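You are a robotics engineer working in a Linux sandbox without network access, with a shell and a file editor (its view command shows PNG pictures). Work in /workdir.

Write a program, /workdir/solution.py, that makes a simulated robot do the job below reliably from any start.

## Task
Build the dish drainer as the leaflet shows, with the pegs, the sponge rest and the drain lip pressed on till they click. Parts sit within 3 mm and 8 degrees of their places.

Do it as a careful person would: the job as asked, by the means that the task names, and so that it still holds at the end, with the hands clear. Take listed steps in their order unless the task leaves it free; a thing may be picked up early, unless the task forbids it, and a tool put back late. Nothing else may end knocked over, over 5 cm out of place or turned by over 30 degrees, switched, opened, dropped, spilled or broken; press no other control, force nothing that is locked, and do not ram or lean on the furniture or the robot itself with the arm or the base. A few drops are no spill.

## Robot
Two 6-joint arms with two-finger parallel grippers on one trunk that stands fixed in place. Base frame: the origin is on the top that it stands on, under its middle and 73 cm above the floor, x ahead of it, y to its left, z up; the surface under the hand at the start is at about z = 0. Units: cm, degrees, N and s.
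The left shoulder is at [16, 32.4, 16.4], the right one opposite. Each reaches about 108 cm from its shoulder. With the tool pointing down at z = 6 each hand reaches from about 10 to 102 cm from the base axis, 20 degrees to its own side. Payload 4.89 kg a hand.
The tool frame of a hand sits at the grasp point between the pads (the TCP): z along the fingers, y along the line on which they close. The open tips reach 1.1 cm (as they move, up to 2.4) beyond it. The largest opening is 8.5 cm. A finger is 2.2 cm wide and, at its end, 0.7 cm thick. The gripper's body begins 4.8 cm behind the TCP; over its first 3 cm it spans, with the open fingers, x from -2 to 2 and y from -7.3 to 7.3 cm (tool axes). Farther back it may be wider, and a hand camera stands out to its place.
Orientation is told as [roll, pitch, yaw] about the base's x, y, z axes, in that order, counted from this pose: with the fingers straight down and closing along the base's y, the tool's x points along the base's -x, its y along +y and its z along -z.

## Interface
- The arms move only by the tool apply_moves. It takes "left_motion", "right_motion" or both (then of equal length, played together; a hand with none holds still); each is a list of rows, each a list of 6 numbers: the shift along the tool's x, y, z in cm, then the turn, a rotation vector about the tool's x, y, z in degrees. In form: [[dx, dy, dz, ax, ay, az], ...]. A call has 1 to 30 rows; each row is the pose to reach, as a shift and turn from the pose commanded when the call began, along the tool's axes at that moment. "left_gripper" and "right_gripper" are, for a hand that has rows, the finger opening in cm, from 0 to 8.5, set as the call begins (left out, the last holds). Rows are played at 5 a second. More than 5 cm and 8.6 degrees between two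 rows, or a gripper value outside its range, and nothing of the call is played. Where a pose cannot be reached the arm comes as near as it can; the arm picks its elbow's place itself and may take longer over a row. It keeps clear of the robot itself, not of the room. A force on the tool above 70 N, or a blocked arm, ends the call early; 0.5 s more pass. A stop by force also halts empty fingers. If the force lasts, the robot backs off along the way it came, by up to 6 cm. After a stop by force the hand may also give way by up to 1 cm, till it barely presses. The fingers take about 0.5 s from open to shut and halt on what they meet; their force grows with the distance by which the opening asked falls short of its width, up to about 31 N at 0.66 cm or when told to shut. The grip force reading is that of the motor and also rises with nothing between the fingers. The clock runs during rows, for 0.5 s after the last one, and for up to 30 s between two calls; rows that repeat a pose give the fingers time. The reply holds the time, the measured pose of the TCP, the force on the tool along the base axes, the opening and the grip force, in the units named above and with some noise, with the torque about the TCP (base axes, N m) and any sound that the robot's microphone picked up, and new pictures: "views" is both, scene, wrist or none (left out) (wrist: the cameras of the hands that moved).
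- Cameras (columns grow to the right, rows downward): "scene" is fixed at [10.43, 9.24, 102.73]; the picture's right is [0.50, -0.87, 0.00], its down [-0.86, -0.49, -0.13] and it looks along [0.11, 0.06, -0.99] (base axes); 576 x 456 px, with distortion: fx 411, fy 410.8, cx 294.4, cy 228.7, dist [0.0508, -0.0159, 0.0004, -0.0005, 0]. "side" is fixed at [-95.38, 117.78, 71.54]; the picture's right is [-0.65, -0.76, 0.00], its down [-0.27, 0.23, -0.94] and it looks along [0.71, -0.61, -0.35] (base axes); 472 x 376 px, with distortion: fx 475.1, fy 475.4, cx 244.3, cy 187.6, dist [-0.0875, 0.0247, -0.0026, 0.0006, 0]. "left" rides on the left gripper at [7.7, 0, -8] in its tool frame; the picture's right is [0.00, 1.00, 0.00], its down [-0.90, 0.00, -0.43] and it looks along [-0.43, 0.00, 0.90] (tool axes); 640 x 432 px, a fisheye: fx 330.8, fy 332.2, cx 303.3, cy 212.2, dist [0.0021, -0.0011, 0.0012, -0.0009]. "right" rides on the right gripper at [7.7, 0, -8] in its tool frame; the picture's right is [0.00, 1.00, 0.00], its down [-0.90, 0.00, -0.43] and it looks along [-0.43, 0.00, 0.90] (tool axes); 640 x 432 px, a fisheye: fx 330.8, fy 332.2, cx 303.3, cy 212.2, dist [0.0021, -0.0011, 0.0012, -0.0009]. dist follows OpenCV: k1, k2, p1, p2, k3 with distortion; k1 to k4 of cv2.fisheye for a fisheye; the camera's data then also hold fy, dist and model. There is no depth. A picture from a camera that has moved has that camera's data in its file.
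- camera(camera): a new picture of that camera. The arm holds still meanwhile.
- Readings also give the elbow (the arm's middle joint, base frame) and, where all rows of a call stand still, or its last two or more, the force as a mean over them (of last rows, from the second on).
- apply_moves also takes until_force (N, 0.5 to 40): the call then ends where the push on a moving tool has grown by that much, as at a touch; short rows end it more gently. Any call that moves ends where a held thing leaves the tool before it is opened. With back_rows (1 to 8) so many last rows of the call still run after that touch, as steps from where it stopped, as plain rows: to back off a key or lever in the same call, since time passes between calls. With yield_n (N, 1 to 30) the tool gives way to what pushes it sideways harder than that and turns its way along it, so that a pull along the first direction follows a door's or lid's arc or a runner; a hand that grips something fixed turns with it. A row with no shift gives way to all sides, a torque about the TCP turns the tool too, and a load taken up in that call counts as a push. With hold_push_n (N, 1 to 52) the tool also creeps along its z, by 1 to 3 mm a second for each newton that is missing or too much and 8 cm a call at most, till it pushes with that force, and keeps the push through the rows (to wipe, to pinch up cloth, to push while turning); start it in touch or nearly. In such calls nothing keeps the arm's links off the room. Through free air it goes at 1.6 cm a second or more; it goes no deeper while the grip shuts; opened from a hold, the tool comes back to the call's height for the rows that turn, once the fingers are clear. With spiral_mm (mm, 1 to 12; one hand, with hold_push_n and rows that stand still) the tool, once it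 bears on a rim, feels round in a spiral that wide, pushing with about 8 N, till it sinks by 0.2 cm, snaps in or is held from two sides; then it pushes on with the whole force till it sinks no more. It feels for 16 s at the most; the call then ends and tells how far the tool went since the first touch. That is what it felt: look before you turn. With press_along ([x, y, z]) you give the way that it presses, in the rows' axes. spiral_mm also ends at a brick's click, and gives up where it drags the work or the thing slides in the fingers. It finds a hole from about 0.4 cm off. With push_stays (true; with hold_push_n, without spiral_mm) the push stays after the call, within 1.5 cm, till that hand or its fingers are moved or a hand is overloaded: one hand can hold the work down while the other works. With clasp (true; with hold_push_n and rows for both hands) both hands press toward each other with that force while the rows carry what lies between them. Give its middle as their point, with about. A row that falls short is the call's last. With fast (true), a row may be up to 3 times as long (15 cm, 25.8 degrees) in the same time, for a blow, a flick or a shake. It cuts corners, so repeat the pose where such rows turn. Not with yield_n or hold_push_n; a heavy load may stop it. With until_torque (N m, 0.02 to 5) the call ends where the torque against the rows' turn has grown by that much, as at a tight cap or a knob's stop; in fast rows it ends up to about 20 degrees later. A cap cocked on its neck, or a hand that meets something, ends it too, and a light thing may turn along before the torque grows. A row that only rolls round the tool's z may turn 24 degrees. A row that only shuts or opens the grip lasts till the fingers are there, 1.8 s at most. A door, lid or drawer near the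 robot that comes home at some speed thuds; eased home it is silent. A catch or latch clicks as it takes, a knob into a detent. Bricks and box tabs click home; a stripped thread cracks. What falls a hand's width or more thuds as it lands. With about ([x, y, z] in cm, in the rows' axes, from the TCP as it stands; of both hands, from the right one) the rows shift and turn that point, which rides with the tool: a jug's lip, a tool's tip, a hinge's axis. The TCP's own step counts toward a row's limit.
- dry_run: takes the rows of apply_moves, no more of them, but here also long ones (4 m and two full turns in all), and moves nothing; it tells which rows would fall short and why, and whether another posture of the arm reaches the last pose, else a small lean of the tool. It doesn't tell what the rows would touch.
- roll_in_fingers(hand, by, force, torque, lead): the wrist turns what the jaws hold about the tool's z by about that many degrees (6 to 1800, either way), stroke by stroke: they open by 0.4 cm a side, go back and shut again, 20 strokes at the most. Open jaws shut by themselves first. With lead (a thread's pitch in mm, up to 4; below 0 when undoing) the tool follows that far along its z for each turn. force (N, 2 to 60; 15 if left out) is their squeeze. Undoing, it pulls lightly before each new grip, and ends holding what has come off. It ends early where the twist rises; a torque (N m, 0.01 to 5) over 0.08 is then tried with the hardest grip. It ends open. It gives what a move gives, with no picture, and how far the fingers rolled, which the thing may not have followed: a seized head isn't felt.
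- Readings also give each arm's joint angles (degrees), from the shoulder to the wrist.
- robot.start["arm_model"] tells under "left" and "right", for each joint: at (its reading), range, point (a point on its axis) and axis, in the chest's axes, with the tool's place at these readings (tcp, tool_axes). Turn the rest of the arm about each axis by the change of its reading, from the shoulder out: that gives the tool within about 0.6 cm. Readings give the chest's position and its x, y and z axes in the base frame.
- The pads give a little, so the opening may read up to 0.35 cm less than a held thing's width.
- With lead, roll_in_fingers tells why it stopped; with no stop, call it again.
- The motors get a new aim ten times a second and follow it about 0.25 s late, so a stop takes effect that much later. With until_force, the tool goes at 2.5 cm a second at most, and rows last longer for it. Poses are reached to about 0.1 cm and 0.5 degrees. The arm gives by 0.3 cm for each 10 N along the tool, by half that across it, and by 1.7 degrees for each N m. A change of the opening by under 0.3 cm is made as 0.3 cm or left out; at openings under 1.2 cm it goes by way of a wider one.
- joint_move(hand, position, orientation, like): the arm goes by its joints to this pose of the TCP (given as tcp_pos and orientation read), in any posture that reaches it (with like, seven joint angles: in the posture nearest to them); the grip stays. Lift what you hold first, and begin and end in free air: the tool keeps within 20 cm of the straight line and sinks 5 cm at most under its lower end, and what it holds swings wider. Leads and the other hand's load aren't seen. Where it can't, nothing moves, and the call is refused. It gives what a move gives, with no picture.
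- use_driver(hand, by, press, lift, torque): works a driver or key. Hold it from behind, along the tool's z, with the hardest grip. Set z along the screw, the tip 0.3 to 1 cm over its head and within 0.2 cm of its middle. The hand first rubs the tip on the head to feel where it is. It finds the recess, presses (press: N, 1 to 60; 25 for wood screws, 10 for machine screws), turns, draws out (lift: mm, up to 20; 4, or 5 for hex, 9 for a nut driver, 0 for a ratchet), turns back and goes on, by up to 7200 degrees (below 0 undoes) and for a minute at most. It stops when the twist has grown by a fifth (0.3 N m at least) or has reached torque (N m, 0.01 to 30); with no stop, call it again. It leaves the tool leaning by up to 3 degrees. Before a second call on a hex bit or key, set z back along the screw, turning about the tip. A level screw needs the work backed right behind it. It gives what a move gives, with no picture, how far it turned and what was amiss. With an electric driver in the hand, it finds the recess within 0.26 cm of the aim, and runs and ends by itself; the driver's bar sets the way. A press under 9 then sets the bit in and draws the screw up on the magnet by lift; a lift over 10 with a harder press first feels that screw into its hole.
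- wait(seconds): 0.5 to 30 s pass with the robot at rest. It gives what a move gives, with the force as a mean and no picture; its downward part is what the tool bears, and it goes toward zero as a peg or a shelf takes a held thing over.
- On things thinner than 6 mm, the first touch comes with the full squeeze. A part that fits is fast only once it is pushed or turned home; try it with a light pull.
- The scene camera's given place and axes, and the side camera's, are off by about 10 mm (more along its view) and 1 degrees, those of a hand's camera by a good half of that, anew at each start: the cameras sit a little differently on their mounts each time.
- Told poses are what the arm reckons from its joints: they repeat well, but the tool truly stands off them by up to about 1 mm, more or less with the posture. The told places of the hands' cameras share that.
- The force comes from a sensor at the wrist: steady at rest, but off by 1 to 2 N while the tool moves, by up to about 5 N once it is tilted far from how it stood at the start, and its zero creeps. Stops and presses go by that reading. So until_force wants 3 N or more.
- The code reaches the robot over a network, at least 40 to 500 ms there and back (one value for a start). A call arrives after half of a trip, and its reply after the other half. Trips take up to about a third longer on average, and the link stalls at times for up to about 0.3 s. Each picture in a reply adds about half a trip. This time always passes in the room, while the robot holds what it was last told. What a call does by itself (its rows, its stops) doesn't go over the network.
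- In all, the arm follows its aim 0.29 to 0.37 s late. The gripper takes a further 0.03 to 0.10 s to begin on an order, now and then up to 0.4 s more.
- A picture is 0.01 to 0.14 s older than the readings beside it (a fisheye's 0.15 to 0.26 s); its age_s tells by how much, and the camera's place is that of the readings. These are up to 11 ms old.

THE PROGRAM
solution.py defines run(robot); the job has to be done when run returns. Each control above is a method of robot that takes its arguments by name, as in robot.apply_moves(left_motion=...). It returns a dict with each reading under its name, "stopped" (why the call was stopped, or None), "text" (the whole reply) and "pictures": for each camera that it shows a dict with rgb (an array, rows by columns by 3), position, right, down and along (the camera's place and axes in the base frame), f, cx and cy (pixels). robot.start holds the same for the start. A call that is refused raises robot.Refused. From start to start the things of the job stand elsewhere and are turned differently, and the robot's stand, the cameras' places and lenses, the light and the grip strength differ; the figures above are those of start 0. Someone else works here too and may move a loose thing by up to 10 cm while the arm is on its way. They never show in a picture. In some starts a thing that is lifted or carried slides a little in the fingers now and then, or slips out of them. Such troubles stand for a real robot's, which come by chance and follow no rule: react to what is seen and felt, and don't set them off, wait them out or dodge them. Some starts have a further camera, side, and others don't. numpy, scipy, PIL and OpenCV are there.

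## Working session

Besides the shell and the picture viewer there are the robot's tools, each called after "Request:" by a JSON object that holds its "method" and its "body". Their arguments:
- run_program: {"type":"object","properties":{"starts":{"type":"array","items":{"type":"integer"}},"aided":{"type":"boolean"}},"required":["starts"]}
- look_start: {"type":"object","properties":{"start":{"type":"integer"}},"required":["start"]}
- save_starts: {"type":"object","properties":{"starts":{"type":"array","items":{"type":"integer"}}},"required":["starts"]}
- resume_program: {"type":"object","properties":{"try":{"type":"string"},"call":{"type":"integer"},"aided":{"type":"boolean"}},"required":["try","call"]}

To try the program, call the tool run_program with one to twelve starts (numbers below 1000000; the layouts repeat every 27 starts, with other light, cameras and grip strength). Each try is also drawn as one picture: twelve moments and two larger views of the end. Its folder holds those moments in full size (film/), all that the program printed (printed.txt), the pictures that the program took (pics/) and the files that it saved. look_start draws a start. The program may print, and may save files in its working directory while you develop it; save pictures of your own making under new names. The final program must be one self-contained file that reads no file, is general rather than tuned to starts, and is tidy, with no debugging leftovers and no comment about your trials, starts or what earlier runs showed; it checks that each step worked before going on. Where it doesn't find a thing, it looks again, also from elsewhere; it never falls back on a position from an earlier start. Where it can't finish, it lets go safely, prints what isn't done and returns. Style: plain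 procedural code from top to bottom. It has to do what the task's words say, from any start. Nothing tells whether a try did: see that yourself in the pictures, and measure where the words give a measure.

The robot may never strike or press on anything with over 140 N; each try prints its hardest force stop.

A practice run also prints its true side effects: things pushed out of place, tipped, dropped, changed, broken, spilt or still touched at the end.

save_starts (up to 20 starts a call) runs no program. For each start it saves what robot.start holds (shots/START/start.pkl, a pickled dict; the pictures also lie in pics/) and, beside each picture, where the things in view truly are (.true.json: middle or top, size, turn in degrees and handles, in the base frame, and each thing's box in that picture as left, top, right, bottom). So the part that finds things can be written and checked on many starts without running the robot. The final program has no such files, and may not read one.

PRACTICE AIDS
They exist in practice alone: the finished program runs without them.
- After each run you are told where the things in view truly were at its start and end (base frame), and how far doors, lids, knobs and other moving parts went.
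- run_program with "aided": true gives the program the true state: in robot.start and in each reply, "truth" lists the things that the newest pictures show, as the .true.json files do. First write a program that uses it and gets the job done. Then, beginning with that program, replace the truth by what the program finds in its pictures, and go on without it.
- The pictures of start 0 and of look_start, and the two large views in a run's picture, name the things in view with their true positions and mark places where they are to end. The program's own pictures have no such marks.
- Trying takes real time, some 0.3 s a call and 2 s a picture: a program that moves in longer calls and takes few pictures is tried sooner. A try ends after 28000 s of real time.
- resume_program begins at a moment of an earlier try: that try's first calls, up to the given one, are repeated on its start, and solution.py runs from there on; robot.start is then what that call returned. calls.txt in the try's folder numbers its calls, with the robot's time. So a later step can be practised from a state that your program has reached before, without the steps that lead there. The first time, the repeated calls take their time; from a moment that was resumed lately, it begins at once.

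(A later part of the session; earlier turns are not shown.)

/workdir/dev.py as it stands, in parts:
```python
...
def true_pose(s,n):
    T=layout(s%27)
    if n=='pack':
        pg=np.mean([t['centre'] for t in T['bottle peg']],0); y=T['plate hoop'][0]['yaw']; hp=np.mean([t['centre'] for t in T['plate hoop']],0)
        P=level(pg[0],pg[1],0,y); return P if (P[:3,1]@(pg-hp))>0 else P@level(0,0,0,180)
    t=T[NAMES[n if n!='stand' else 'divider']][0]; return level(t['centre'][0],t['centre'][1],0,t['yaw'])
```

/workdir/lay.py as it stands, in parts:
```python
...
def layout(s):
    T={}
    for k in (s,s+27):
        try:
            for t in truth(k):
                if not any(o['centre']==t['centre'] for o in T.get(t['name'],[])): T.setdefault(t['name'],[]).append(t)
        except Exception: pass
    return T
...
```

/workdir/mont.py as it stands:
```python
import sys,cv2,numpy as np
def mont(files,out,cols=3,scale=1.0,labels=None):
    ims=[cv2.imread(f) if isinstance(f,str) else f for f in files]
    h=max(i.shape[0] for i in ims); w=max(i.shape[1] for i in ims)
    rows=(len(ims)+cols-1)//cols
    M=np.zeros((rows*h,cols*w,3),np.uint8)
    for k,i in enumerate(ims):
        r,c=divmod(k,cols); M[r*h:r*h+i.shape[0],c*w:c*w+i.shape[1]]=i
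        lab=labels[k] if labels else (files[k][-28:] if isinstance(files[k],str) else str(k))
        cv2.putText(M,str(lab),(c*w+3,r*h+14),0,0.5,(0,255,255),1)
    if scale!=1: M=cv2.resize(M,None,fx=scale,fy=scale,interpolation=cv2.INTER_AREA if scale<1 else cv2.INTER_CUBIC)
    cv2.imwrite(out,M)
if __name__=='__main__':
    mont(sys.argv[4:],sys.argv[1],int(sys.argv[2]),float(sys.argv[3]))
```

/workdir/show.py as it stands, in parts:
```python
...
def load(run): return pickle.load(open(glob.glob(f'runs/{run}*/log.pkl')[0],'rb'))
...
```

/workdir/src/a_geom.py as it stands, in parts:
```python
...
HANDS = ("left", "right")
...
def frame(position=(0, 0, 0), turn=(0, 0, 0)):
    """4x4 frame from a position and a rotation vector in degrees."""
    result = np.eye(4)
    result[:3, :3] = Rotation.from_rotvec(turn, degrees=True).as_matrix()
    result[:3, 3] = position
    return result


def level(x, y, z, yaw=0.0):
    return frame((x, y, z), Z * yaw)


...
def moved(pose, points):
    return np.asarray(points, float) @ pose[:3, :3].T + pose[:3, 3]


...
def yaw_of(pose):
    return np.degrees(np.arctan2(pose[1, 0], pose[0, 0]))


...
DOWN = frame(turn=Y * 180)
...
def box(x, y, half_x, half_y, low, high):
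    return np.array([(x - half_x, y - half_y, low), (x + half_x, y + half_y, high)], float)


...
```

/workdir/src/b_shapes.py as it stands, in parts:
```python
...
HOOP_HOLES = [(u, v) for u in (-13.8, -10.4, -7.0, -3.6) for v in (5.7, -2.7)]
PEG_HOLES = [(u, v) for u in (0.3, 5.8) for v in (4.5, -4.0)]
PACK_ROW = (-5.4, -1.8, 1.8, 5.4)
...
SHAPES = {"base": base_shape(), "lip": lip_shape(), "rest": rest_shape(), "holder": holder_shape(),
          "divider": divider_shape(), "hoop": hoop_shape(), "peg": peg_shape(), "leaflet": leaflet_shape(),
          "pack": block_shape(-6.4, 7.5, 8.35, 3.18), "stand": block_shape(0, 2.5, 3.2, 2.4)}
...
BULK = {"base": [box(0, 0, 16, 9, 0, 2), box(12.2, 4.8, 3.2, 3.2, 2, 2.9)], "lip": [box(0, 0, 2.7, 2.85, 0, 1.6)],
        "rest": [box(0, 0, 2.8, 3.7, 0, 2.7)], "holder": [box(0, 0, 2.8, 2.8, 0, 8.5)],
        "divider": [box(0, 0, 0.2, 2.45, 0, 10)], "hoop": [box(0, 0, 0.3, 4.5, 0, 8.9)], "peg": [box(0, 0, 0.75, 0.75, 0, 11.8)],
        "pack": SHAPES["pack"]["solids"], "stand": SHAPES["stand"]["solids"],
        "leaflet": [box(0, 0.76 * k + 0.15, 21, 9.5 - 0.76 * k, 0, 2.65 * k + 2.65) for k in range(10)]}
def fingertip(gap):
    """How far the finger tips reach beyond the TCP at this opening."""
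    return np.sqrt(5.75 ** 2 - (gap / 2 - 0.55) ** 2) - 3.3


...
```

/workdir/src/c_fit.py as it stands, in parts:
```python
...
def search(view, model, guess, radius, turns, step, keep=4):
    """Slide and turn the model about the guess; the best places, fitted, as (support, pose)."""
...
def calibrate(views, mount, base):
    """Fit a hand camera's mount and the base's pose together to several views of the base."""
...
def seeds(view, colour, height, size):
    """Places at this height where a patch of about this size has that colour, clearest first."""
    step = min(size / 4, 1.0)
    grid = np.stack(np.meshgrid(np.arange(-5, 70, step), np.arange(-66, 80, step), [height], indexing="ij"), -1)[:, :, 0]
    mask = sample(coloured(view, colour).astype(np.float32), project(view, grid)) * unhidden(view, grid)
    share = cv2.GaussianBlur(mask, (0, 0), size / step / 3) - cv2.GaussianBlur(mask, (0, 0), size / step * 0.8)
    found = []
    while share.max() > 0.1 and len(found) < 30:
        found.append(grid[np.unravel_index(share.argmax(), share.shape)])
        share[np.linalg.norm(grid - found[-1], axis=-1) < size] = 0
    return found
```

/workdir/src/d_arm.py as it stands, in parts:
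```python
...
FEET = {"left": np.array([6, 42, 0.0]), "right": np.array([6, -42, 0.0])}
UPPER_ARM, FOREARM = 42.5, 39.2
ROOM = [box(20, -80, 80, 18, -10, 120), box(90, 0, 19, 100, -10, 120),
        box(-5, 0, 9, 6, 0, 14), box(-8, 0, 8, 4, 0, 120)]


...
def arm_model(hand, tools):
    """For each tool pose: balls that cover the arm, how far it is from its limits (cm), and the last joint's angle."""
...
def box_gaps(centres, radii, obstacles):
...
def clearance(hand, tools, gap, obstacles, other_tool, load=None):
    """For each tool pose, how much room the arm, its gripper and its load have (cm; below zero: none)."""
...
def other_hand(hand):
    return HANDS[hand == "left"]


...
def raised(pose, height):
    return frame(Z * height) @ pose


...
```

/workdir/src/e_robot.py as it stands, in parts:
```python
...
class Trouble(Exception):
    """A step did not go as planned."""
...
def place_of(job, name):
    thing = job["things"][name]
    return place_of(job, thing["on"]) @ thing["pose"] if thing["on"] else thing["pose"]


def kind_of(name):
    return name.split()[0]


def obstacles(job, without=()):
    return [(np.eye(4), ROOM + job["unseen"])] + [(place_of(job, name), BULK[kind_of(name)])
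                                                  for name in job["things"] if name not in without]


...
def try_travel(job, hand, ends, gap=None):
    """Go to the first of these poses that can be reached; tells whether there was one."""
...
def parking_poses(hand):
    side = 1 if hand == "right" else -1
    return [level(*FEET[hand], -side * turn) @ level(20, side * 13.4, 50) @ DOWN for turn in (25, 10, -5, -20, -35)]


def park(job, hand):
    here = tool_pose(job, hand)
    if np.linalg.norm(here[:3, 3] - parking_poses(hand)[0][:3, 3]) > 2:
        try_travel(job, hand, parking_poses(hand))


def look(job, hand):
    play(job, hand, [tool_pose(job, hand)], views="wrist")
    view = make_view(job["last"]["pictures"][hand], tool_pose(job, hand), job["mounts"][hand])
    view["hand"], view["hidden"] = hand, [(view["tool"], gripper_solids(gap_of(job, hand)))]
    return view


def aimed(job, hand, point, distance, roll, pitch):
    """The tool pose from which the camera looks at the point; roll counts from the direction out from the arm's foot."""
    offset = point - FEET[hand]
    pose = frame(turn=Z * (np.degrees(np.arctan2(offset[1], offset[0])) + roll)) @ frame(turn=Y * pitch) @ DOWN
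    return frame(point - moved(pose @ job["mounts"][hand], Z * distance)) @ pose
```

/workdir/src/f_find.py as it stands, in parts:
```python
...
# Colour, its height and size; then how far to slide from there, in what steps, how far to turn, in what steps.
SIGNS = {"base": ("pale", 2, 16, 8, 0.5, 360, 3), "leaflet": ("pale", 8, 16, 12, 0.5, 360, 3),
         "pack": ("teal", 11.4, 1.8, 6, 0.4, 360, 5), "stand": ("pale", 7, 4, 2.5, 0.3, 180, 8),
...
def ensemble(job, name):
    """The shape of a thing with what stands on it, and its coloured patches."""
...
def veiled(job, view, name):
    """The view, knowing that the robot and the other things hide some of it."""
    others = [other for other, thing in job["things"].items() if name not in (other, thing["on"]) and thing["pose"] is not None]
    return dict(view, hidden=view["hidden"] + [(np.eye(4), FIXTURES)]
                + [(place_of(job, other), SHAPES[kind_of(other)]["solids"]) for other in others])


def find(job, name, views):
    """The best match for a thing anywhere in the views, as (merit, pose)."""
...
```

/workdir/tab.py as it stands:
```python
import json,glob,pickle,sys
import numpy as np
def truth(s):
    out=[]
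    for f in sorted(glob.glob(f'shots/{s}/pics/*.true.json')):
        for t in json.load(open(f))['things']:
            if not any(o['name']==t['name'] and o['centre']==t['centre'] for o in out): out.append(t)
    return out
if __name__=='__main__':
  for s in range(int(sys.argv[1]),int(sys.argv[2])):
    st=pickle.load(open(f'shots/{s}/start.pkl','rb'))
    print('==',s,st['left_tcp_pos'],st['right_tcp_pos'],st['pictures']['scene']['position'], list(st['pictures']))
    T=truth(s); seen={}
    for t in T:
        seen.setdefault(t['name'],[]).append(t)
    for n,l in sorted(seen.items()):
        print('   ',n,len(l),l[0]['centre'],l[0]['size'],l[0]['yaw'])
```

View /workdir/v/a.png

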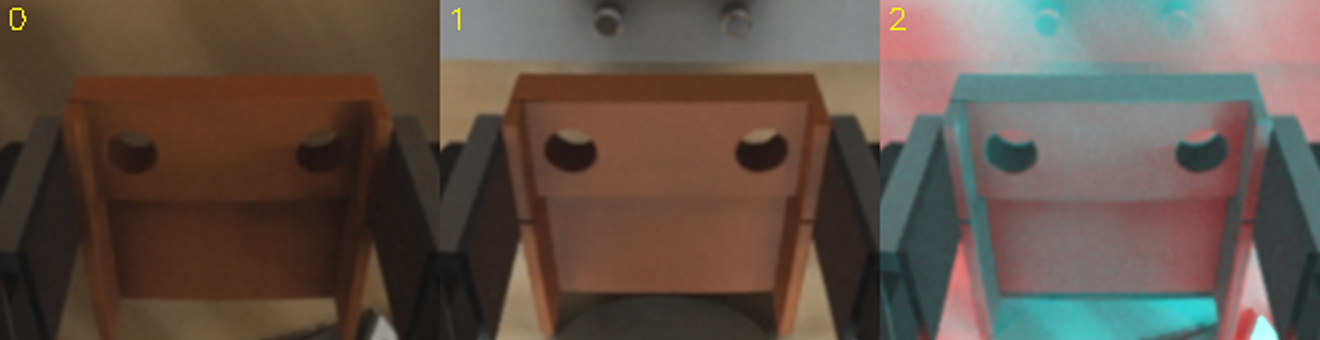

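```bash
cd /workdir && python - <<'E'
s=open('/workdir/src/f_find.py').read()
s=s.replace(''' "leaflet": ("pale", 8, 16, 12, 0.5, 360, 3),''','')
s=s.replace('''if name not in (other, thing["on"]) and thing["pose"] is not None]''','''if name not in (other, thing["on"])]''')
s=s.replace('''    others = [other for other, thing in job["things"].items() if name not in (other, thing["on"])]''','''    others = [other for other in located(job) if name not in (other, job["things"][other]["on"])]''')
s+='''

def find_leaflet(views):
    """The leaflet stands at the back and faces the robot."""
    found = [match for view in views for y in (-24, 0, 24)
             for match in search(view, SHAPES["leaflet"], level(58, y, 0, -90), 12, np.arange(-30, 31, 2), 0.5, keep=2)]
    return max(found + [(0, None)], key=lambda item: item[0])


def survey_poses(hand, again):
    """High tool poses from which the hand's camera sees the table; other ones for a second look."""
    side = -1 if hand == "right" else 1
    spots = ([(37, 15, 50, 0, 28), (36, 5, 48, 0, -25), (37, 42, 50, 0, 28)],
             [(42, 30, 44, 60, 15), (40, 0, 44, -60, 10), (30, 25, 44, 0, -15), (50, 40, 44, -50, 20), (28, 10, 44, 0, 28)])
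    return [level(x, side * y, z, side * yaw) @ frame(turn=Y * pitch) @ DOWN for x, y, z, yaw, pitch in spots[again]]


def survey(job, names):
    """Look over the table till these things are found; returns the views."""
    views, merits = [], {}
    for again in (0, 1):
        for hand in HANDS[::-1]:
            park(job, other_hand(hand))
            fresh = [look(job, hand) for pose in survey_poses(hand, again) if try_travel(job, hand, [pose], 8.5)]
            views += fresh
            for name in names:
                seen = [veiled(job, view, name) for view in fresh]
                merit, pose = find_leaflet(seen) if name == "leaflet" else find(job, name, seen)
                if merit > merits.get(name, 0.3):
                    merits[name], job["things"][name]["pose"] = merit, pose
            if len(merits) == len(names) and min(merits.values()) > 0.45:
                return views
        if len(merits) == len(names):
            return views
    raise Trouble("cannot find the " + ", the ".join(name for name in names if name not in merits))


def calibrate_camera(job, hand):
    """Look at the base from several sides to learn how the hand's camera really sits."""
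    park(job, other_hand(hand))
    base, views = place_of(job, "base"), []
    middle = moved(base, (-2, 0, 2))
    for roll, pitch, distance in ((-90, 10, 28), (-20, 25, 36), (40, 0, 27), (110, 10, 29)):
        ends = [aimed(job, hand, middle, distance + more, roll + turn, pitch + lean)
                for more in (0, 5, 12) for lean in (0, -15, 15) for turn in (0, 20, -20)]
        if try_travel(job, hand, ends, 8.5):
            view = veiled(job, look(job, hand), "base")
            fit, view["base"] = search(view, SHAPES["base"], base, 2, np.arange(-3, 4), 0.25, keep=1)[0]
            views += [view] * int(fit > 0.45)
    if len(views) < 3:
        raise Trouble("the base is not where it was")
    job["mounts"][hand], job["things"]["base"]["pose"] = calibrate(views, job["mounts"][hand], views[0]["base"])
    job["calibrated"].add(hand)


def locate(job, name, view, reach=1.5):
    """Fit a thing near where it was last seen; tells whether it is there."""
    view, (model, _) = veiled(job, view, name), ensemble(job, name)
    found = search(view, model, place_of(job, name), reach, np.arange(-8, 9, 2), 0.15, keep=2)
    if found and found[0][0] > 0.5:
        job["things"][name]["pose"] = found[0][1]
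        return True
    return False
'''
open('/workdir/src/f_find.py','w').write(s)
s=open('/workdir/src/e_robot.py').read()
s=s.replace('''def obstacles(job, without=()):
    return [(np.eye(4), ROOM + job["unseen"])] + [(place_of(job, name), BULK[kind_of(name)])
                                                  for name in job["things"] if name not in without]''','''def located(job):
    """The things whose places are known."""
    return [name for name, thing in job["things"].items()
            if thing["pose"] is not None and (not thing["on"] or job["things"][thing["on"]]["pose"] is not None)]


def obstacles(job, without=()):
    known = located(job)
    room = ROOM + [box(60, 0, 17, 60, 0, 28)] * ("leaflet" not in known)
    return [(np.eye(4), room)] + [(place_of(job, name), BULK[kind_of(name)]) for name in known if name not in without]''')
open('/workdir/src/e_robot.py','w').write(s)
E
cat > src/g_job.py <<'E'


# ---------------------------------------------------------------- planning a step

# Each grip: the closing direction about the part's z, the point between the pads, the part's width there.
GRIPS = {"lip": [(0, (0, 1.5, 1.3), 5.4)],
         "rest": [(0, (0, 0, 1.9), 5.6), (90, (0, 0, 1.9), 7.4)],
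         "holder": [(0, (0, 0, 7.2), 5.6), (90, (0, 0, 7.2), 5.6)],
         "divider": [(0, (0, 0, 9.0), 0.4)],
         "hoop": [(0, (0, 0, 8.6), 0.6)],
         "peg": [(turn, (0, 0, 10.8), 1.6) for turn in (90, 60, 120)]}
# Each seat: how far the part goes in from first touch, the force that presses it home, the turns that leave it alike.
FITS = {"lip": (0.85, 28, (0,)), "rest": (0.85, 28, (0, 180)), "holder": (0.87, 6, (0, 180)),
        "divider": (8.2, 6, (0, 180)), "hoop": (1.5, 6, (0, 180)), "peg": (1.5, 28, range(0, 360, 30))}
SEATS = {"lip": [(-8.7, -9.13, 2)], "rest": [(12.3, -4.5, 2)], "holder": [(12.2, 4.8, 2)], "divider": [(12.2, 4.8, 2.3)],
         "hoop": [(u, 1.5, 0.5) for u, _ in HOOP_HOLES[::2]], "peg": [(u, v, 0.5) for u, v in PEG_HOLES]}
HOVER = 6


def grips(kind):
    """The ways to hold a part: the tool's pose in the part's frame, its lean, and the openings."""
    result = []
    for lean in (0, 10, -10, 20, -20, 30, -30, 40, -40):
        low = 0.3 + 0.9 * np.cos(np.radians(lean)) + 1.1 * abs(np.sin(np.radians(lean)))
        for turn, (x, y, z), width in GRIPS[kind]:
            for flip in (90, -90):
                pose = level(x, y, max(z, low), turn + flip) @ frame(turn=Y * lean) @ DOWN @ frame(Z * (0.9 - fingertip(width)))
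                result.append({"pose": pose, "lean": abs(lean), "width": width, "open": min(width + 1.5, 8.5)})
    return result


def room_for(job, hand, tools, gap, without):
    """The least room on the way down to each of these tool poses, with the other arm parked."""
    stack = [raised(tool, height) for tool in tools for height in (0, 2, 4, HOVER, HOVER + 4)]
    room = clearance(hand, stack, gap, obstacles(job, without), parking_poses(other_hand(hand))[0])
    return room.reshape(len(tools), -1).min(1)


def plans(job, name, seats):
    """The ways to take a part to one of these seats, best first."""
    kind, found = kind_of(name), []
    source = place_of(job, name)
    for hand in HANDS:
        for grip in grips(kind):
            pick = source @ grip["pose"]
            room = room_for(job, hand, [pick], grip["open"], [name])[0]
            if room < 0.05:
                continue
            places = [place_of(job, "base") @ level(*seat, turn) @ grip["pose"] for seat in seats for turn in FITS[kind][2]]
            for k, (place, free) in enumerate(zip(places, room_for(job, hand, places, grip["open"], [name]))):
                reach = max(np.linalg.norm(pose[:3, 3] - FEET[hand]) for pose in (pick, place))
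                rolls = arm_model(hand, np.array([pick, place]))[3]
                cost = (grip["lean"] / 10 + grip["width"] / 2 + max(reach - 60, 0) / 15 + np.abs(rolls).sum() / 400
                        + abs(rolls[1] - rolls[0]) / 300 + 0.3 / (min(room, free) + 0.1))
                if free >= 0.05:
                    found.append(dict(grip, hand=hand, cost=cost, seat=seats[k // len(FITS[kind][2])],
                                      turn=FITS[kind][2][k % len(FITS[kind][2])]))
    return sorted(found, key=lambda plan: plan["cost"])
E
cat > t4.py <<'E'
from dev import *
def mkjob(s):
    th={n:{'on':None,'pose':true_pose(s,n)} for n in ('base','lip','rest','holder','stand','pack')}
    try: th['leaflet']={'on':None,'pose':true_pose(s,'leaflet')}
    except KeyError: th['leaflet']={'on':None,'pose':level(62,0,0,-90)}
    th['divider']={'on':'stand','pose':level(0,0,.4)}
    for k,x in enumerate(PACK_ROW): th[f'hoop {k}']={'on':'pack','pose':level(x,-9,.4)}
    for k,x in enumerate(PACK_ROW): th[f'peg {k}']={'on':'pack','pose':level(x,0,.4)}
    return {'things':th}
if __name__=='__main__':
  for s in range(int(sys.argv[1]),27,2):
    job=mkjob(s); out=f'{s:2d} '; t0=time.time(); free={k:list(v) for k,v in SEATS.items()}
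    for n in ['lip','rest','holder','divider']+[f'hoop {k}' for k in range(4)]+[f'peg {k}' for k in range(4)]:
        k=kind_of(n); seat=max(free[k],key=lambda q:min(np.linalg.norm(moved(place_of(job,'base'),q)-FEET[h]) for h in HANDS)); free[k].remove(seat)
        P=plans(job,n,[seat])
        if P: out+=f"{P[0]['hand'][0].upper()}{P[0]['lean']:<2d} "
        else:
            pk=[(h[0],g['lean']) for h in HANDS for g in grips(k) if room_for(job,h,[place_of(job,n)@g['pose']],g['open'],[n])[0]>.05]
            pl=[(h[0],g['lean']) for h in HANDS for g in grips(k) for t in FITS[k][2] if room_for(job,h,[place_of(job,'base')@level(*seat,t)@g['pose']],g['open'],[n])[0]>.05]
            out+=f"[{n} pick{pk[:2]} place{pl[:2]}] "
        job['things'][n]={'on':'base','pose':level(*seat)}
    print(out,'%.0fs'%(time.time()-t0),flush=True)
E
(python t4.py 0 > /tmp/o1 & python t4.py 1 > /tmp/o2; wait; cat /tmp/o1 /tmp/o2 | sort -n)
```

```text
 0 R0  L0  L10 [divider pick[('l', 0), ('l', 0)] place[]] L0  L0  L10 L10 L0  L0  L0  L0   8s
 1 [lip pick[('r', 30), ('r', 30)] place[('l', 0), ('l', 0)]] L0  L0  [divider pick[('l', 0), ('l', 0)] place[]] L0  L0  L0  L0  L0  L0  L0  L0   10s
 2 [lip pick[] place[('r', 20), ('r', 20)]] [rest pick[] place[('l', 0), ('l', 0)]] [holder pick[] place[('l', 0), ('l', 0)]] [divider pick[] place[]] R0  R0  R0  R0  R0  R0  R0  R0   13s
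 3 [lip pick[] place[('l', 0), ('l', 0)]] R0  R20 [divider pick[('r', 0), ('r', 0)] place[]] L0  L0  L0  R0  R0  R0  R0  R0   12s
 4 [lip pick[] place[('l', 0), ('l', 0)]] R20 R0  [divider pick[('l', 20), ('l', 20)] place[]] L0  L0  L0  L0  L0  L0  L0  L0   10s
 5 R0  R30 R0  [divider pick[('r', 0), ('r', 10)] place[]] L0  L0  L0  L0  L0  L0  L0  L0   10s
 6 R20 R0  R0  [divider pick[('l', 0), ('l', 0)] place[]] L0  L0  L10 L0  L0  L0  L0  L0   11s
 7 R20 L0  L0  [divider pick[('l', 0), ('l', 0)] place[]] L0  L0  L0  L0  L0  L0  L0  L0   9s
 8 [lip pick[('r', 30), ('r', 40)] place[('l', 0), ('l', 10)]] R0  R0  [divider pick[('l', 0), ('l', 0)] place[]] L0  L0  L0  L0  L0  L0  L0  L0   12s
 9 R0  R40 R0  [divider pick[('r', 0), ('r', 0)] place[]] L0  L10 L0  L0  L0  L0  L0  L0   11s
10 R0  R0  R0  [divider pick[('l', 10), ('l', 10)] place[]] L0  L0  L0  L0  L0  L0  L0  L0   12s
11 R0  R10 R10 [divider pick[('r', 0), ('r', 0)] place[]] L0  L0  L0  L0  L0  L0  L0  L0   11s
12 R40 R0  R20 [divider pick[('l', 10), ('l', 10)] place[]] L0  L0  L0  L0  L0  L0  L0  L0   11s
13 L0  L10 R0  [divider pick[('l', 0), ('l', 0)] place[]] L20 L20 L10 L10 L0  L0  L0  L0   9s
14 [lip pick[] place[('l', 0), ('l', 0)]] L0  R0  [divider pick[('l', 40), ('l', 40)] place[]] [hoop 0 pick[] place[('l', 0), ('l', 0)]] L0  L20 [hoop 3 pick[('l', 0), ('l', 0)] place[('r', 10), ('r', 10)]] L0  L0  L0  L0   9s
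15 L10 R0  R0  [divider pick[('l', 0), ('l', 0)] place[]] L0  L0  L0  L0  L0  L0  L0  L0   11s
16 R40 R0  R0  [divider pick[('l', 0), ('l', 0)] place[]] L10 L0  L0  L0  L0  L0  L0  L0   9s
17 R0  R0  R0  [divider pick[('l', 0), ('l', 0)] place[]] L0  L0  L10 L0  L0  L0  L0  L0   9s
18 [lip pick[] place[('l', 0), ('l', 0)]] L10 L0  [divider pick[('l', 0), ('l', 0)] place[]] L0  L10 L10 L10 L0  L0  L0  L0   8s
19 R10 L0  L0  [divider pick[('l', 10), ('l', 10)] place[]] L0  L0  L0  L0  L0  L0  L0  L0   10s
20 [lip pick[] place[('l', 0), ('l', 0)]] R0  L0  [divider pick[('l', 10), ('l', 10)] place[]] L10 L20 L0  L0  L0  L0  L0  L0   9s
21 R0  R0  R40 [divider pick[('l', 20), ('l', 20)] place[]] L0  L0  L0  R0  L0  L0  L0  L0   11s
22 R30 L0  L0  [divider pick[('l', 0), ('l', 0)] place[]] L0  L0  L0  L0  L0  L0  L0  L0   9s
23 R30 R30 R0  [divider pick[('l', 0), ('l', 0)] place[]] L0  L0  L0  L0  L0  L0  L0  L0   10s
24 R0  R10 R0  [divider pick[('l', 0), ('l', 0)] place[]] L0  L0  L10 L0  L0  L0  L0  L0   10s
25 [lip pick[] place[('l', 0), ('l', 0)]] R0  R0  [divider pick[('r', 0), ('r', 0)] place[]] L0  L0  L0  L0  L0  L0  L0  L0   11s
26 [lip pick[] place[('l', 0), ('l', 0)]] L0  R0  [divider pick[('l', 0), ('l', 0)] place[]] L0  L0  L0  L0  L0  L0  L0  L0   11s
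```

```bash
cd /workdir && python - <<'E'
from lay import *
for s in (2,18,26,25,3,14):
    T=layout(s); print(s,{n.split()[1]:(l[0]['centre'][:2],l[0]['yaw']) for n,l in T.items() if n in('drain lip','sponge rest','cutlery holder','cutlery divider','drainer leaflet','drainer base')})
print([min(l[0]['centre'][1] for n,l in layout(s).items() if n in('drain lip','sponge rest','cutlery holder','cutlery divider')) for s in range(27)])
E
python - <<'E'
import sys,os; os.chdir('/workdir'); sys.path.insert(0,'.')
import pickle
from mont import mont
ims=[pickle.load(open(f'runs/006_start{s}/log.pkl','rb'))[0]['pic']['rgb'][:,:,::-1] for s in (0,2,3,7,10,12)]
mont(ims,'v/a.png',3,.62)
E
```

```text
2 {'base': ([30.2, -29.1], -41.0), 'holder': ([55.1, -56.3], -45.0), 'divider': ([34.1, -56.6], -68.0), 'rest': ([19.5, -56.3], 126.0), 'lip': ([37.8, -67.0], -107.0), 'leaflet': ([59.7, -27.6], -91.0)}
18 {'base': ([18.1, 19.1], -175.0), 'holder': ([22.5, 2.5], 89.0), 'divider': ([36.5, -20.3], -89.0), 'rest': ([42.2, 2.1], 117.0), 'lip': ([30.7, 0.2], 150.0), 'leaflet': ([61.0, 17.5], -90.0)}
26 {'base': ([35.8, -6.0], 69.0), 'holder': ([26.8, -37.5], 99.0), 'divider': ([41.9, -33.7], -104.0), 'rest': ([15.3, -5.5], -164.0), 'lip': ([3.7, -20.3], -141.0), 'leaflet': ([61.9, -5.0], -90.0)}
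25 {'base': ([26.7, -5.1], -71.0), 'holder': ([31.0, -28.3], -110.0), 'divider': ([35.0, -42.2], -72.0), 'rest': ([45.7, -32.5], 61.0), 'lip': ([24.1, -39.8], -107.0), 'leaflet': ([55.0, 2.3], -97.0)}
3 {'base': ([32.3, -17.6], -84.0), 'holder': ([8.1, -15.9], -175.0), 'divider': ([35.2, -46.9], -80.0), 'rest': ([49.3, -44.5], 7.0), 'lip': ([24.2, -55.3], -89.0), 'leaflet': ([60.1, -5.4], -91.0)}
14 {'base': ([18.3, -3.7], 82.0), 'holder': ([28.9, -26.5], 141.0), 'divider': ([42.2, -37.6], -125.0), 'rest': ([36.7, -6.5], 86.0), 'lip': ([24.4, -38.3], 179.0), 'leaflet': ([56.9, -5.0], -90.0)}
[-16.8, -24.0, -67.0, -55.3, -39.1, -36.0, -36.6, -26.4, -42.2, -40.1, -44.7, -37.2, -42.3, -19.6, -38.3, -35.2, -27.6, -41.6, -20.3, -28.7, -31.9, -39.7, -29.6, -30.6, -27.6, -42.2, -37.5]
```

View /workdir/v/a.png

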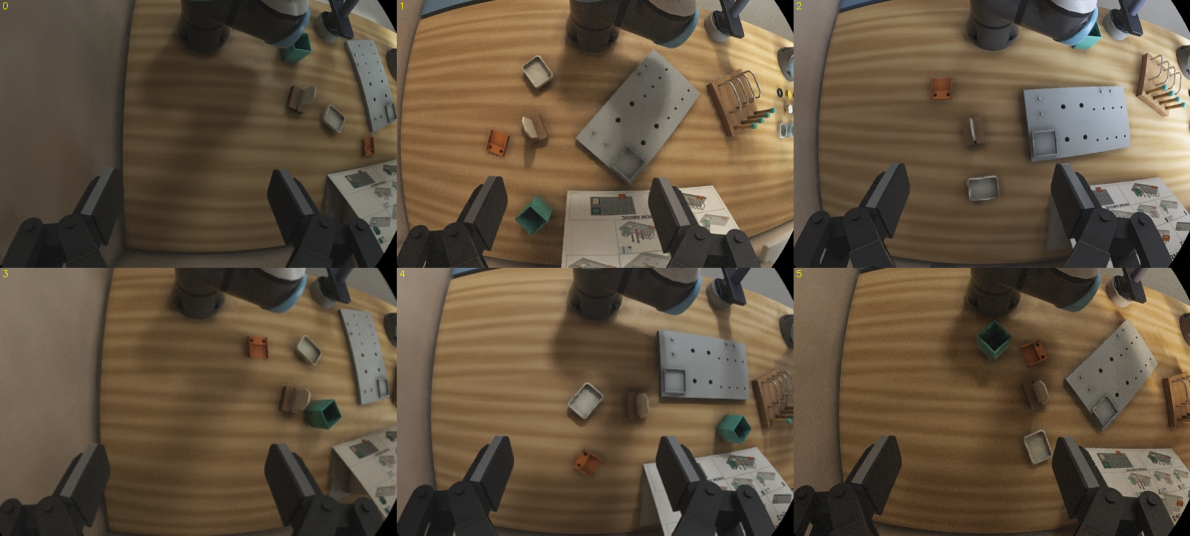

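```bash
cd /workdir && python - <<'E'
s=open('/workdir/src/d_arm.py').read()
s=s.replace('''ROOM = [box(20, -80, 80, 18, -10, 120), box(90, 0, 19, 100, -10, 120),
        box(-5, 0, 9, 6, 0, 14), box(-8, 0, 8, 4, 0, 120)]
''','''MAST = [box(-4, 0, 8.5, 4.5, 0, 14), box(-8, 0, 7, 3, 0, 120)]
''')
open('/workdir/src/d_arm.py','w').write(s)
s=open('/workdir/src/e_robot.py').read()
s=s.replace('''    known = located(job)
    room = ROOM + [box(60, 0, 17, 60, 0, 28)] * ("leaflet" not in known)
''','''    """The mast, the walls beyond the things, and the things; while the leaflet is not found, all the back of the table."""
    known = located(job)
    room = MAST + [box(job["back"] + 20, 0, 20, 150, 0, 120), box(20, job["side"] - 20, 80, 20, 0, 120)]
    room += [box(60, 0, 17, 60, 0, 28)] * ("leaflet" not in known)
''')
s=s.replace('''level(20, side * 13.4, 50) @ DOWN for turn in (25, 10, -5, -20, -35)]''','''level(20, side * 13.4, 56) @ DOWN for turn in (20, 0, -25, -55, 45)]''')
open('/workdir/src/e_robot.py','w').write(s)
s=open('/workdir/src/f_find.py').read()
s=s.replace('''for y in (-24, 0, 24)''','''for y in (-36, -12, 12, 36)''')
open('/workdir/src/f_find.py','w').write(s)
s=open('/workdir/src/c_fit.py').read()
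s=s.replace('''np.arange(-5, 70, step), np.arange(-66, 80, step)''','''np.arange(-8, 72, step), np.arange(-90, 90, step)''')
open('/workdir/src/c_fit.py','w').write(s)
s=open('/workdir/src/g_job.py').read()
s=s.replace("(0, (0, 0, 9.0), 0.4)","(0, (0, 0, 9.3), 0.4)")
s=s.replace('''# Each seat: how''','''# Grips that only serve to shift a part to a better spot.
SHIFTING_GRIPS = {"lip": [(90, (x, 0, 1.3), 5.7) for x in (2.3, -2.3)] + [(0, (x, -1, 1.5), 0.3) for x in (2.55, -2.55)],
                  "rest": [(0, (x, 0, 2.6), 0.25) for x in (2.67, -2.67)] + [(90, (0, y, 2.6), 0.25) for y in (3.57, -3.57)],
                  "holder": []}
# Each seat: how''')
i=s.index('def grips(kind)')
s=s[:i]+'''def grips(choices, most_lean):
    """The ways to hold a part: the tool's pose in the part's frame, its lean, and the openings."""
    result = []
    for lean in sorted(range(-most_lean, most_lean + 1, 10), key=abs):
        low = 0.4 + 0.9 * np.cos(np.radians(lean)) + 1.1 * abs(np.sin(np.radians(lean)))
        for turn, (x, y, z), width in choices:
            for flip in (90, -90):
                pose = level(x, y, z + max(0, low - 1.3) * (z < 3), turn + flip) @ frame(turn=Y * lean) @ DOWN
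                result.append({"pose": pose @ frame(Z * (0.9 - fingertip(width))), "lean": abs(lean),
                               "width": width, "open": min(width + 1.5, 8.5)})
    return result


def room_for(job, hand, tools, gap, name, parked):
    """The least room on the way down to each of these tool poses."""
    stack = [raised(tool, height) for tool in tools for height in (0, 2, 4, HOVER, HOVER + 4)]
    return clearance(hand, stack, gap, obstacles(job, [name]), parked).reshape(len(tools), -1).min(1)


def plans(job, name, source, targets, choices):
    """The ways to take a part from the source pose to one of the target poses, best first."""
    for parking in range(5):
        found = []
        for hand in HANDS:
            parked = parking_poses(other_hand(hand))[parking]
            if clearance(other_hand(hand), [parked], 8.5, obstacles(job), parking_poses(hand)[0])[0] < 0.5:
                continue
            for grip in choices:
                pick, places = source @ grip["pose"], [target @ grip["pose"] for target in targets]
                room = room_for(job, hand, [pick], grip["open"], name, parked)[0]
                if room < 0.05:
                    continue
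                rooms = np.minimum(room, room_for(job, hand, places, grip["open"], name, parked))
                rolls = arm_model(hand, np.array([pick] + places))[3]
                reach = np.linalg.norm(np.array([pick] + places)[:, :3, 3] - FEET[hand], axis=1)
                costs = (grip["lean"] / 10 + grip["width"] / 2 + np.maximum(np.maximum(reach[0], reach[1:]) - 60, 0) / 15
                         + (abs(rolls[0]) + np.abs(rolls[1:]) + np.abs(rolls[1:] - rolls[0])) / 350 + 0.3 / (np.abs(rooms) + 0.1))
                found += [dict(grip, hand=hand, parked=parked, target=target, cost=cost)
                          for target, cost, free in zip(targets, costs, rooms) if free >= 0.05]
        if found:
            return sorted(found, key=lambda plan: plan["cost"])
    return []


def seat_poses(job, name, seat):
    return [place_of(job, "base") @ level(*seat, turn) for turn in FITS[kind_of(name)][2]]


def shifting_plans(job, name, seat):
    """The ways to set a part down on a free spot from which it can be taken to its seat with an upright hand."""
    source = place_of(job, name)
    spots = np.array([(x, y, 0) for x in range(18, 56, 4) for y in range(-50, 50, 4)], float)
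    free = box_gaps(spots[:, None] + Z, np.zeros(1), obstacles(job, [name]))
    far = np.min([np.linalg.norm(spots - foot, axis=1) for foot in FEET.values()], axis=0)
    usable = (free > 6) & (far > 28) & (spots[:, 1] < place_of(job, "pack")[1, 3])
    costs = np.linalg.norm(spots - source[:3, 3], axis=1) - 4 * np.minimum(free, 10)
    for spot in spots[usable][np.argsort(costs[usable])][:8]:
        targets = [level(*spot, yaw_of(source) + turn) for turn in range(0, 360, 45)]
        found = plans(job, name, source, targets, grips(GRIPS[name] + SHIFTING_GRIPS[name], 40))
        onward = [target for target in targets if any(plan["target"] is target for plan in found[:12])
                  and plans(job, name, target, seat_poses(job, name, seat), grips(GRIPS[name], 20))]
        found = [plan for plan in found if any(plan["target"] is target for target in onward)]
        if found:
            return found
    return []
'''
open('/workdir/src/g_job.py','w').write(s)
s=open('/workdir/t4.py').read()
s=s.replace("return {'things':th}","return {'things':th,'side':min(-60,min(th[n]['pose'][1,3] for n in ('lip','rest','holder','stand'))-22),'back':max(70,th['leaflet']['pose'][0,3]+11)}")
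i=s.index("        P=plans"); j=s.index("        job['things'][n]=")
s=s[:i]+'''        P=plans(job,n,place_of(job,n),seat_poses(job,n,seat),grips(GRIPS[k],20 if k in SHIFTING_GRIPS else 40))
        pk=lambda p:[np.allclose(q,p['parked']) for q in parking_poses(other_hand(p['hand']))].index(True)
        if P: out+=f"{P[0]['hand'][0].upper()}{P[0]['lean']}{'p%d'%pk(P[0]) if pk(P[0]) else ''} "
        else:
            P=shifting_plans(job,n,seat) if k in SHIFTING_GRIPS else []
            out+=f"[{n} "+(f"{P[0]['hand'][0].upper()}{P[0]['lean']} w{P[0]['width']} p{pk(P[0])} {P[0]['target'][:2,3]}" if P else 'NONE')+'] '
'''+s[j:]
open('/workdir/t4.py','w').write(s)
E
(python t4.py 0 > /tmp/o1 & python t4.py 1 > /tmp/o2; wait; cat /tmp/o1 /tmp/o2 | sort -n)
```

```text
 0 R0 L0 L20 L0 L0 L0 L10 L10 L0 L0 L0 L0  8s
 1 L0p2 R0 L0 R0 L0 L0 L0 L0 L0 L0 L0 L0  9s
 2 R20 R20 R0 R0 R0 R0 R0 R0 R0 R0 R0 R0  15s
 3 R10 R0 R0 R0 L0 L0 L0 R0 R0 R0 R0 R0  15s
 4 [lip R30 w0.3 p0 [ 34. -50.]] R20 R0 R0 L0 L0 L0 L0 L0 L0 L0 L0  13s
 5 R0 [rest R40 w0.25 p0 [ 34. -38.]] R0 R0 L0 L0 L0 L0 L0 L0 L0 L0  14s
 6 R20 R0 R0 R0 L0 L0 L10 L0 L0 L0 L0 L0  10s
 7 R20 L0 L0 L0 L0 L0 L0 L0 L0 L0 L0 L0  8s
 8 [lip R30 w0.3 p0 [ 34. -46.]] R0 R0 R0 L0 L0 L0 L0 L0 L0 L0 L0  13s
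 9 R0 L10p1 R0 R0 L0 L10 L0 L0 L0 L0 L0 L0  11s
10 R0 R0 R0 R0 L0 L0 L0 L0 L0 L0 L0 L0  11s
11 R0 R10 R20 L10 L0 L0 L0 L0 L0 L0 L0 L0  10s
12 L0p1 R0 R20 R0 L0 L0 L0 L0 L0 L0 L0 L0  11s
13 L0 L10 R0 R0 L10 L20 L10 L10 L0 L0 L0 L0  7s
14 L10p1 L0 R0 R0 R10p2 L0 L20 R10p1 L0 L0 L0 L0  8s
15 L0 R10 R0 R0 L0 L0 L0 L0 L0 L0 L0 L0  9s
16 [lip R40 w0.3 p0 [ 34. -46.]] R0 R0 R0 L10 L0 L0 L0 L0 L0 L0 L0  9s
17 R0 R0 R0 R0 L0 L0 L10 L0 L0 L0 L0 L0  9s
18 [lip R0 w0.3 p0 [ 26. -10.]] L10 L0 L0 L0 L10 L10 L0 L0 L0 L0 L0  10s
19 R20 L0 L0 L0 L0 L0 L0 L0 L0 L0 L0 L0  9s
20 [lip L10 w0.3 p2 [ 34. -46.]] R0 L0 R0 L10 L20 L0 L0 L0 L0 L0 L0  11s
21 R0 R0 L20 R0 L0 L0 L0 L0 L0 L0 L0 L0  9s
22 [lip R30 w0.3 p0 [ 18. -14.]] L0 L0 R0 L0 L0 L0 L0 L0 L0 L0 L0  9s
23 L10 L20p2 R0 R0 L0 L0 L0 L0 L0 L0 L0 L0  9s
24 R0 R10 R0 R0 L0 L0 L10 L0 L0 L0 L0 L0  9s
25 L10 R0 R0 R0 L0 L0 L0 L0 L0 L0 L0 L0  9s
26 [lip R30 w5.7 p0 [18. 10.]] L0 R0 R0 L0 L0 L0 L0 L0 L0 L0 L0  11s
```

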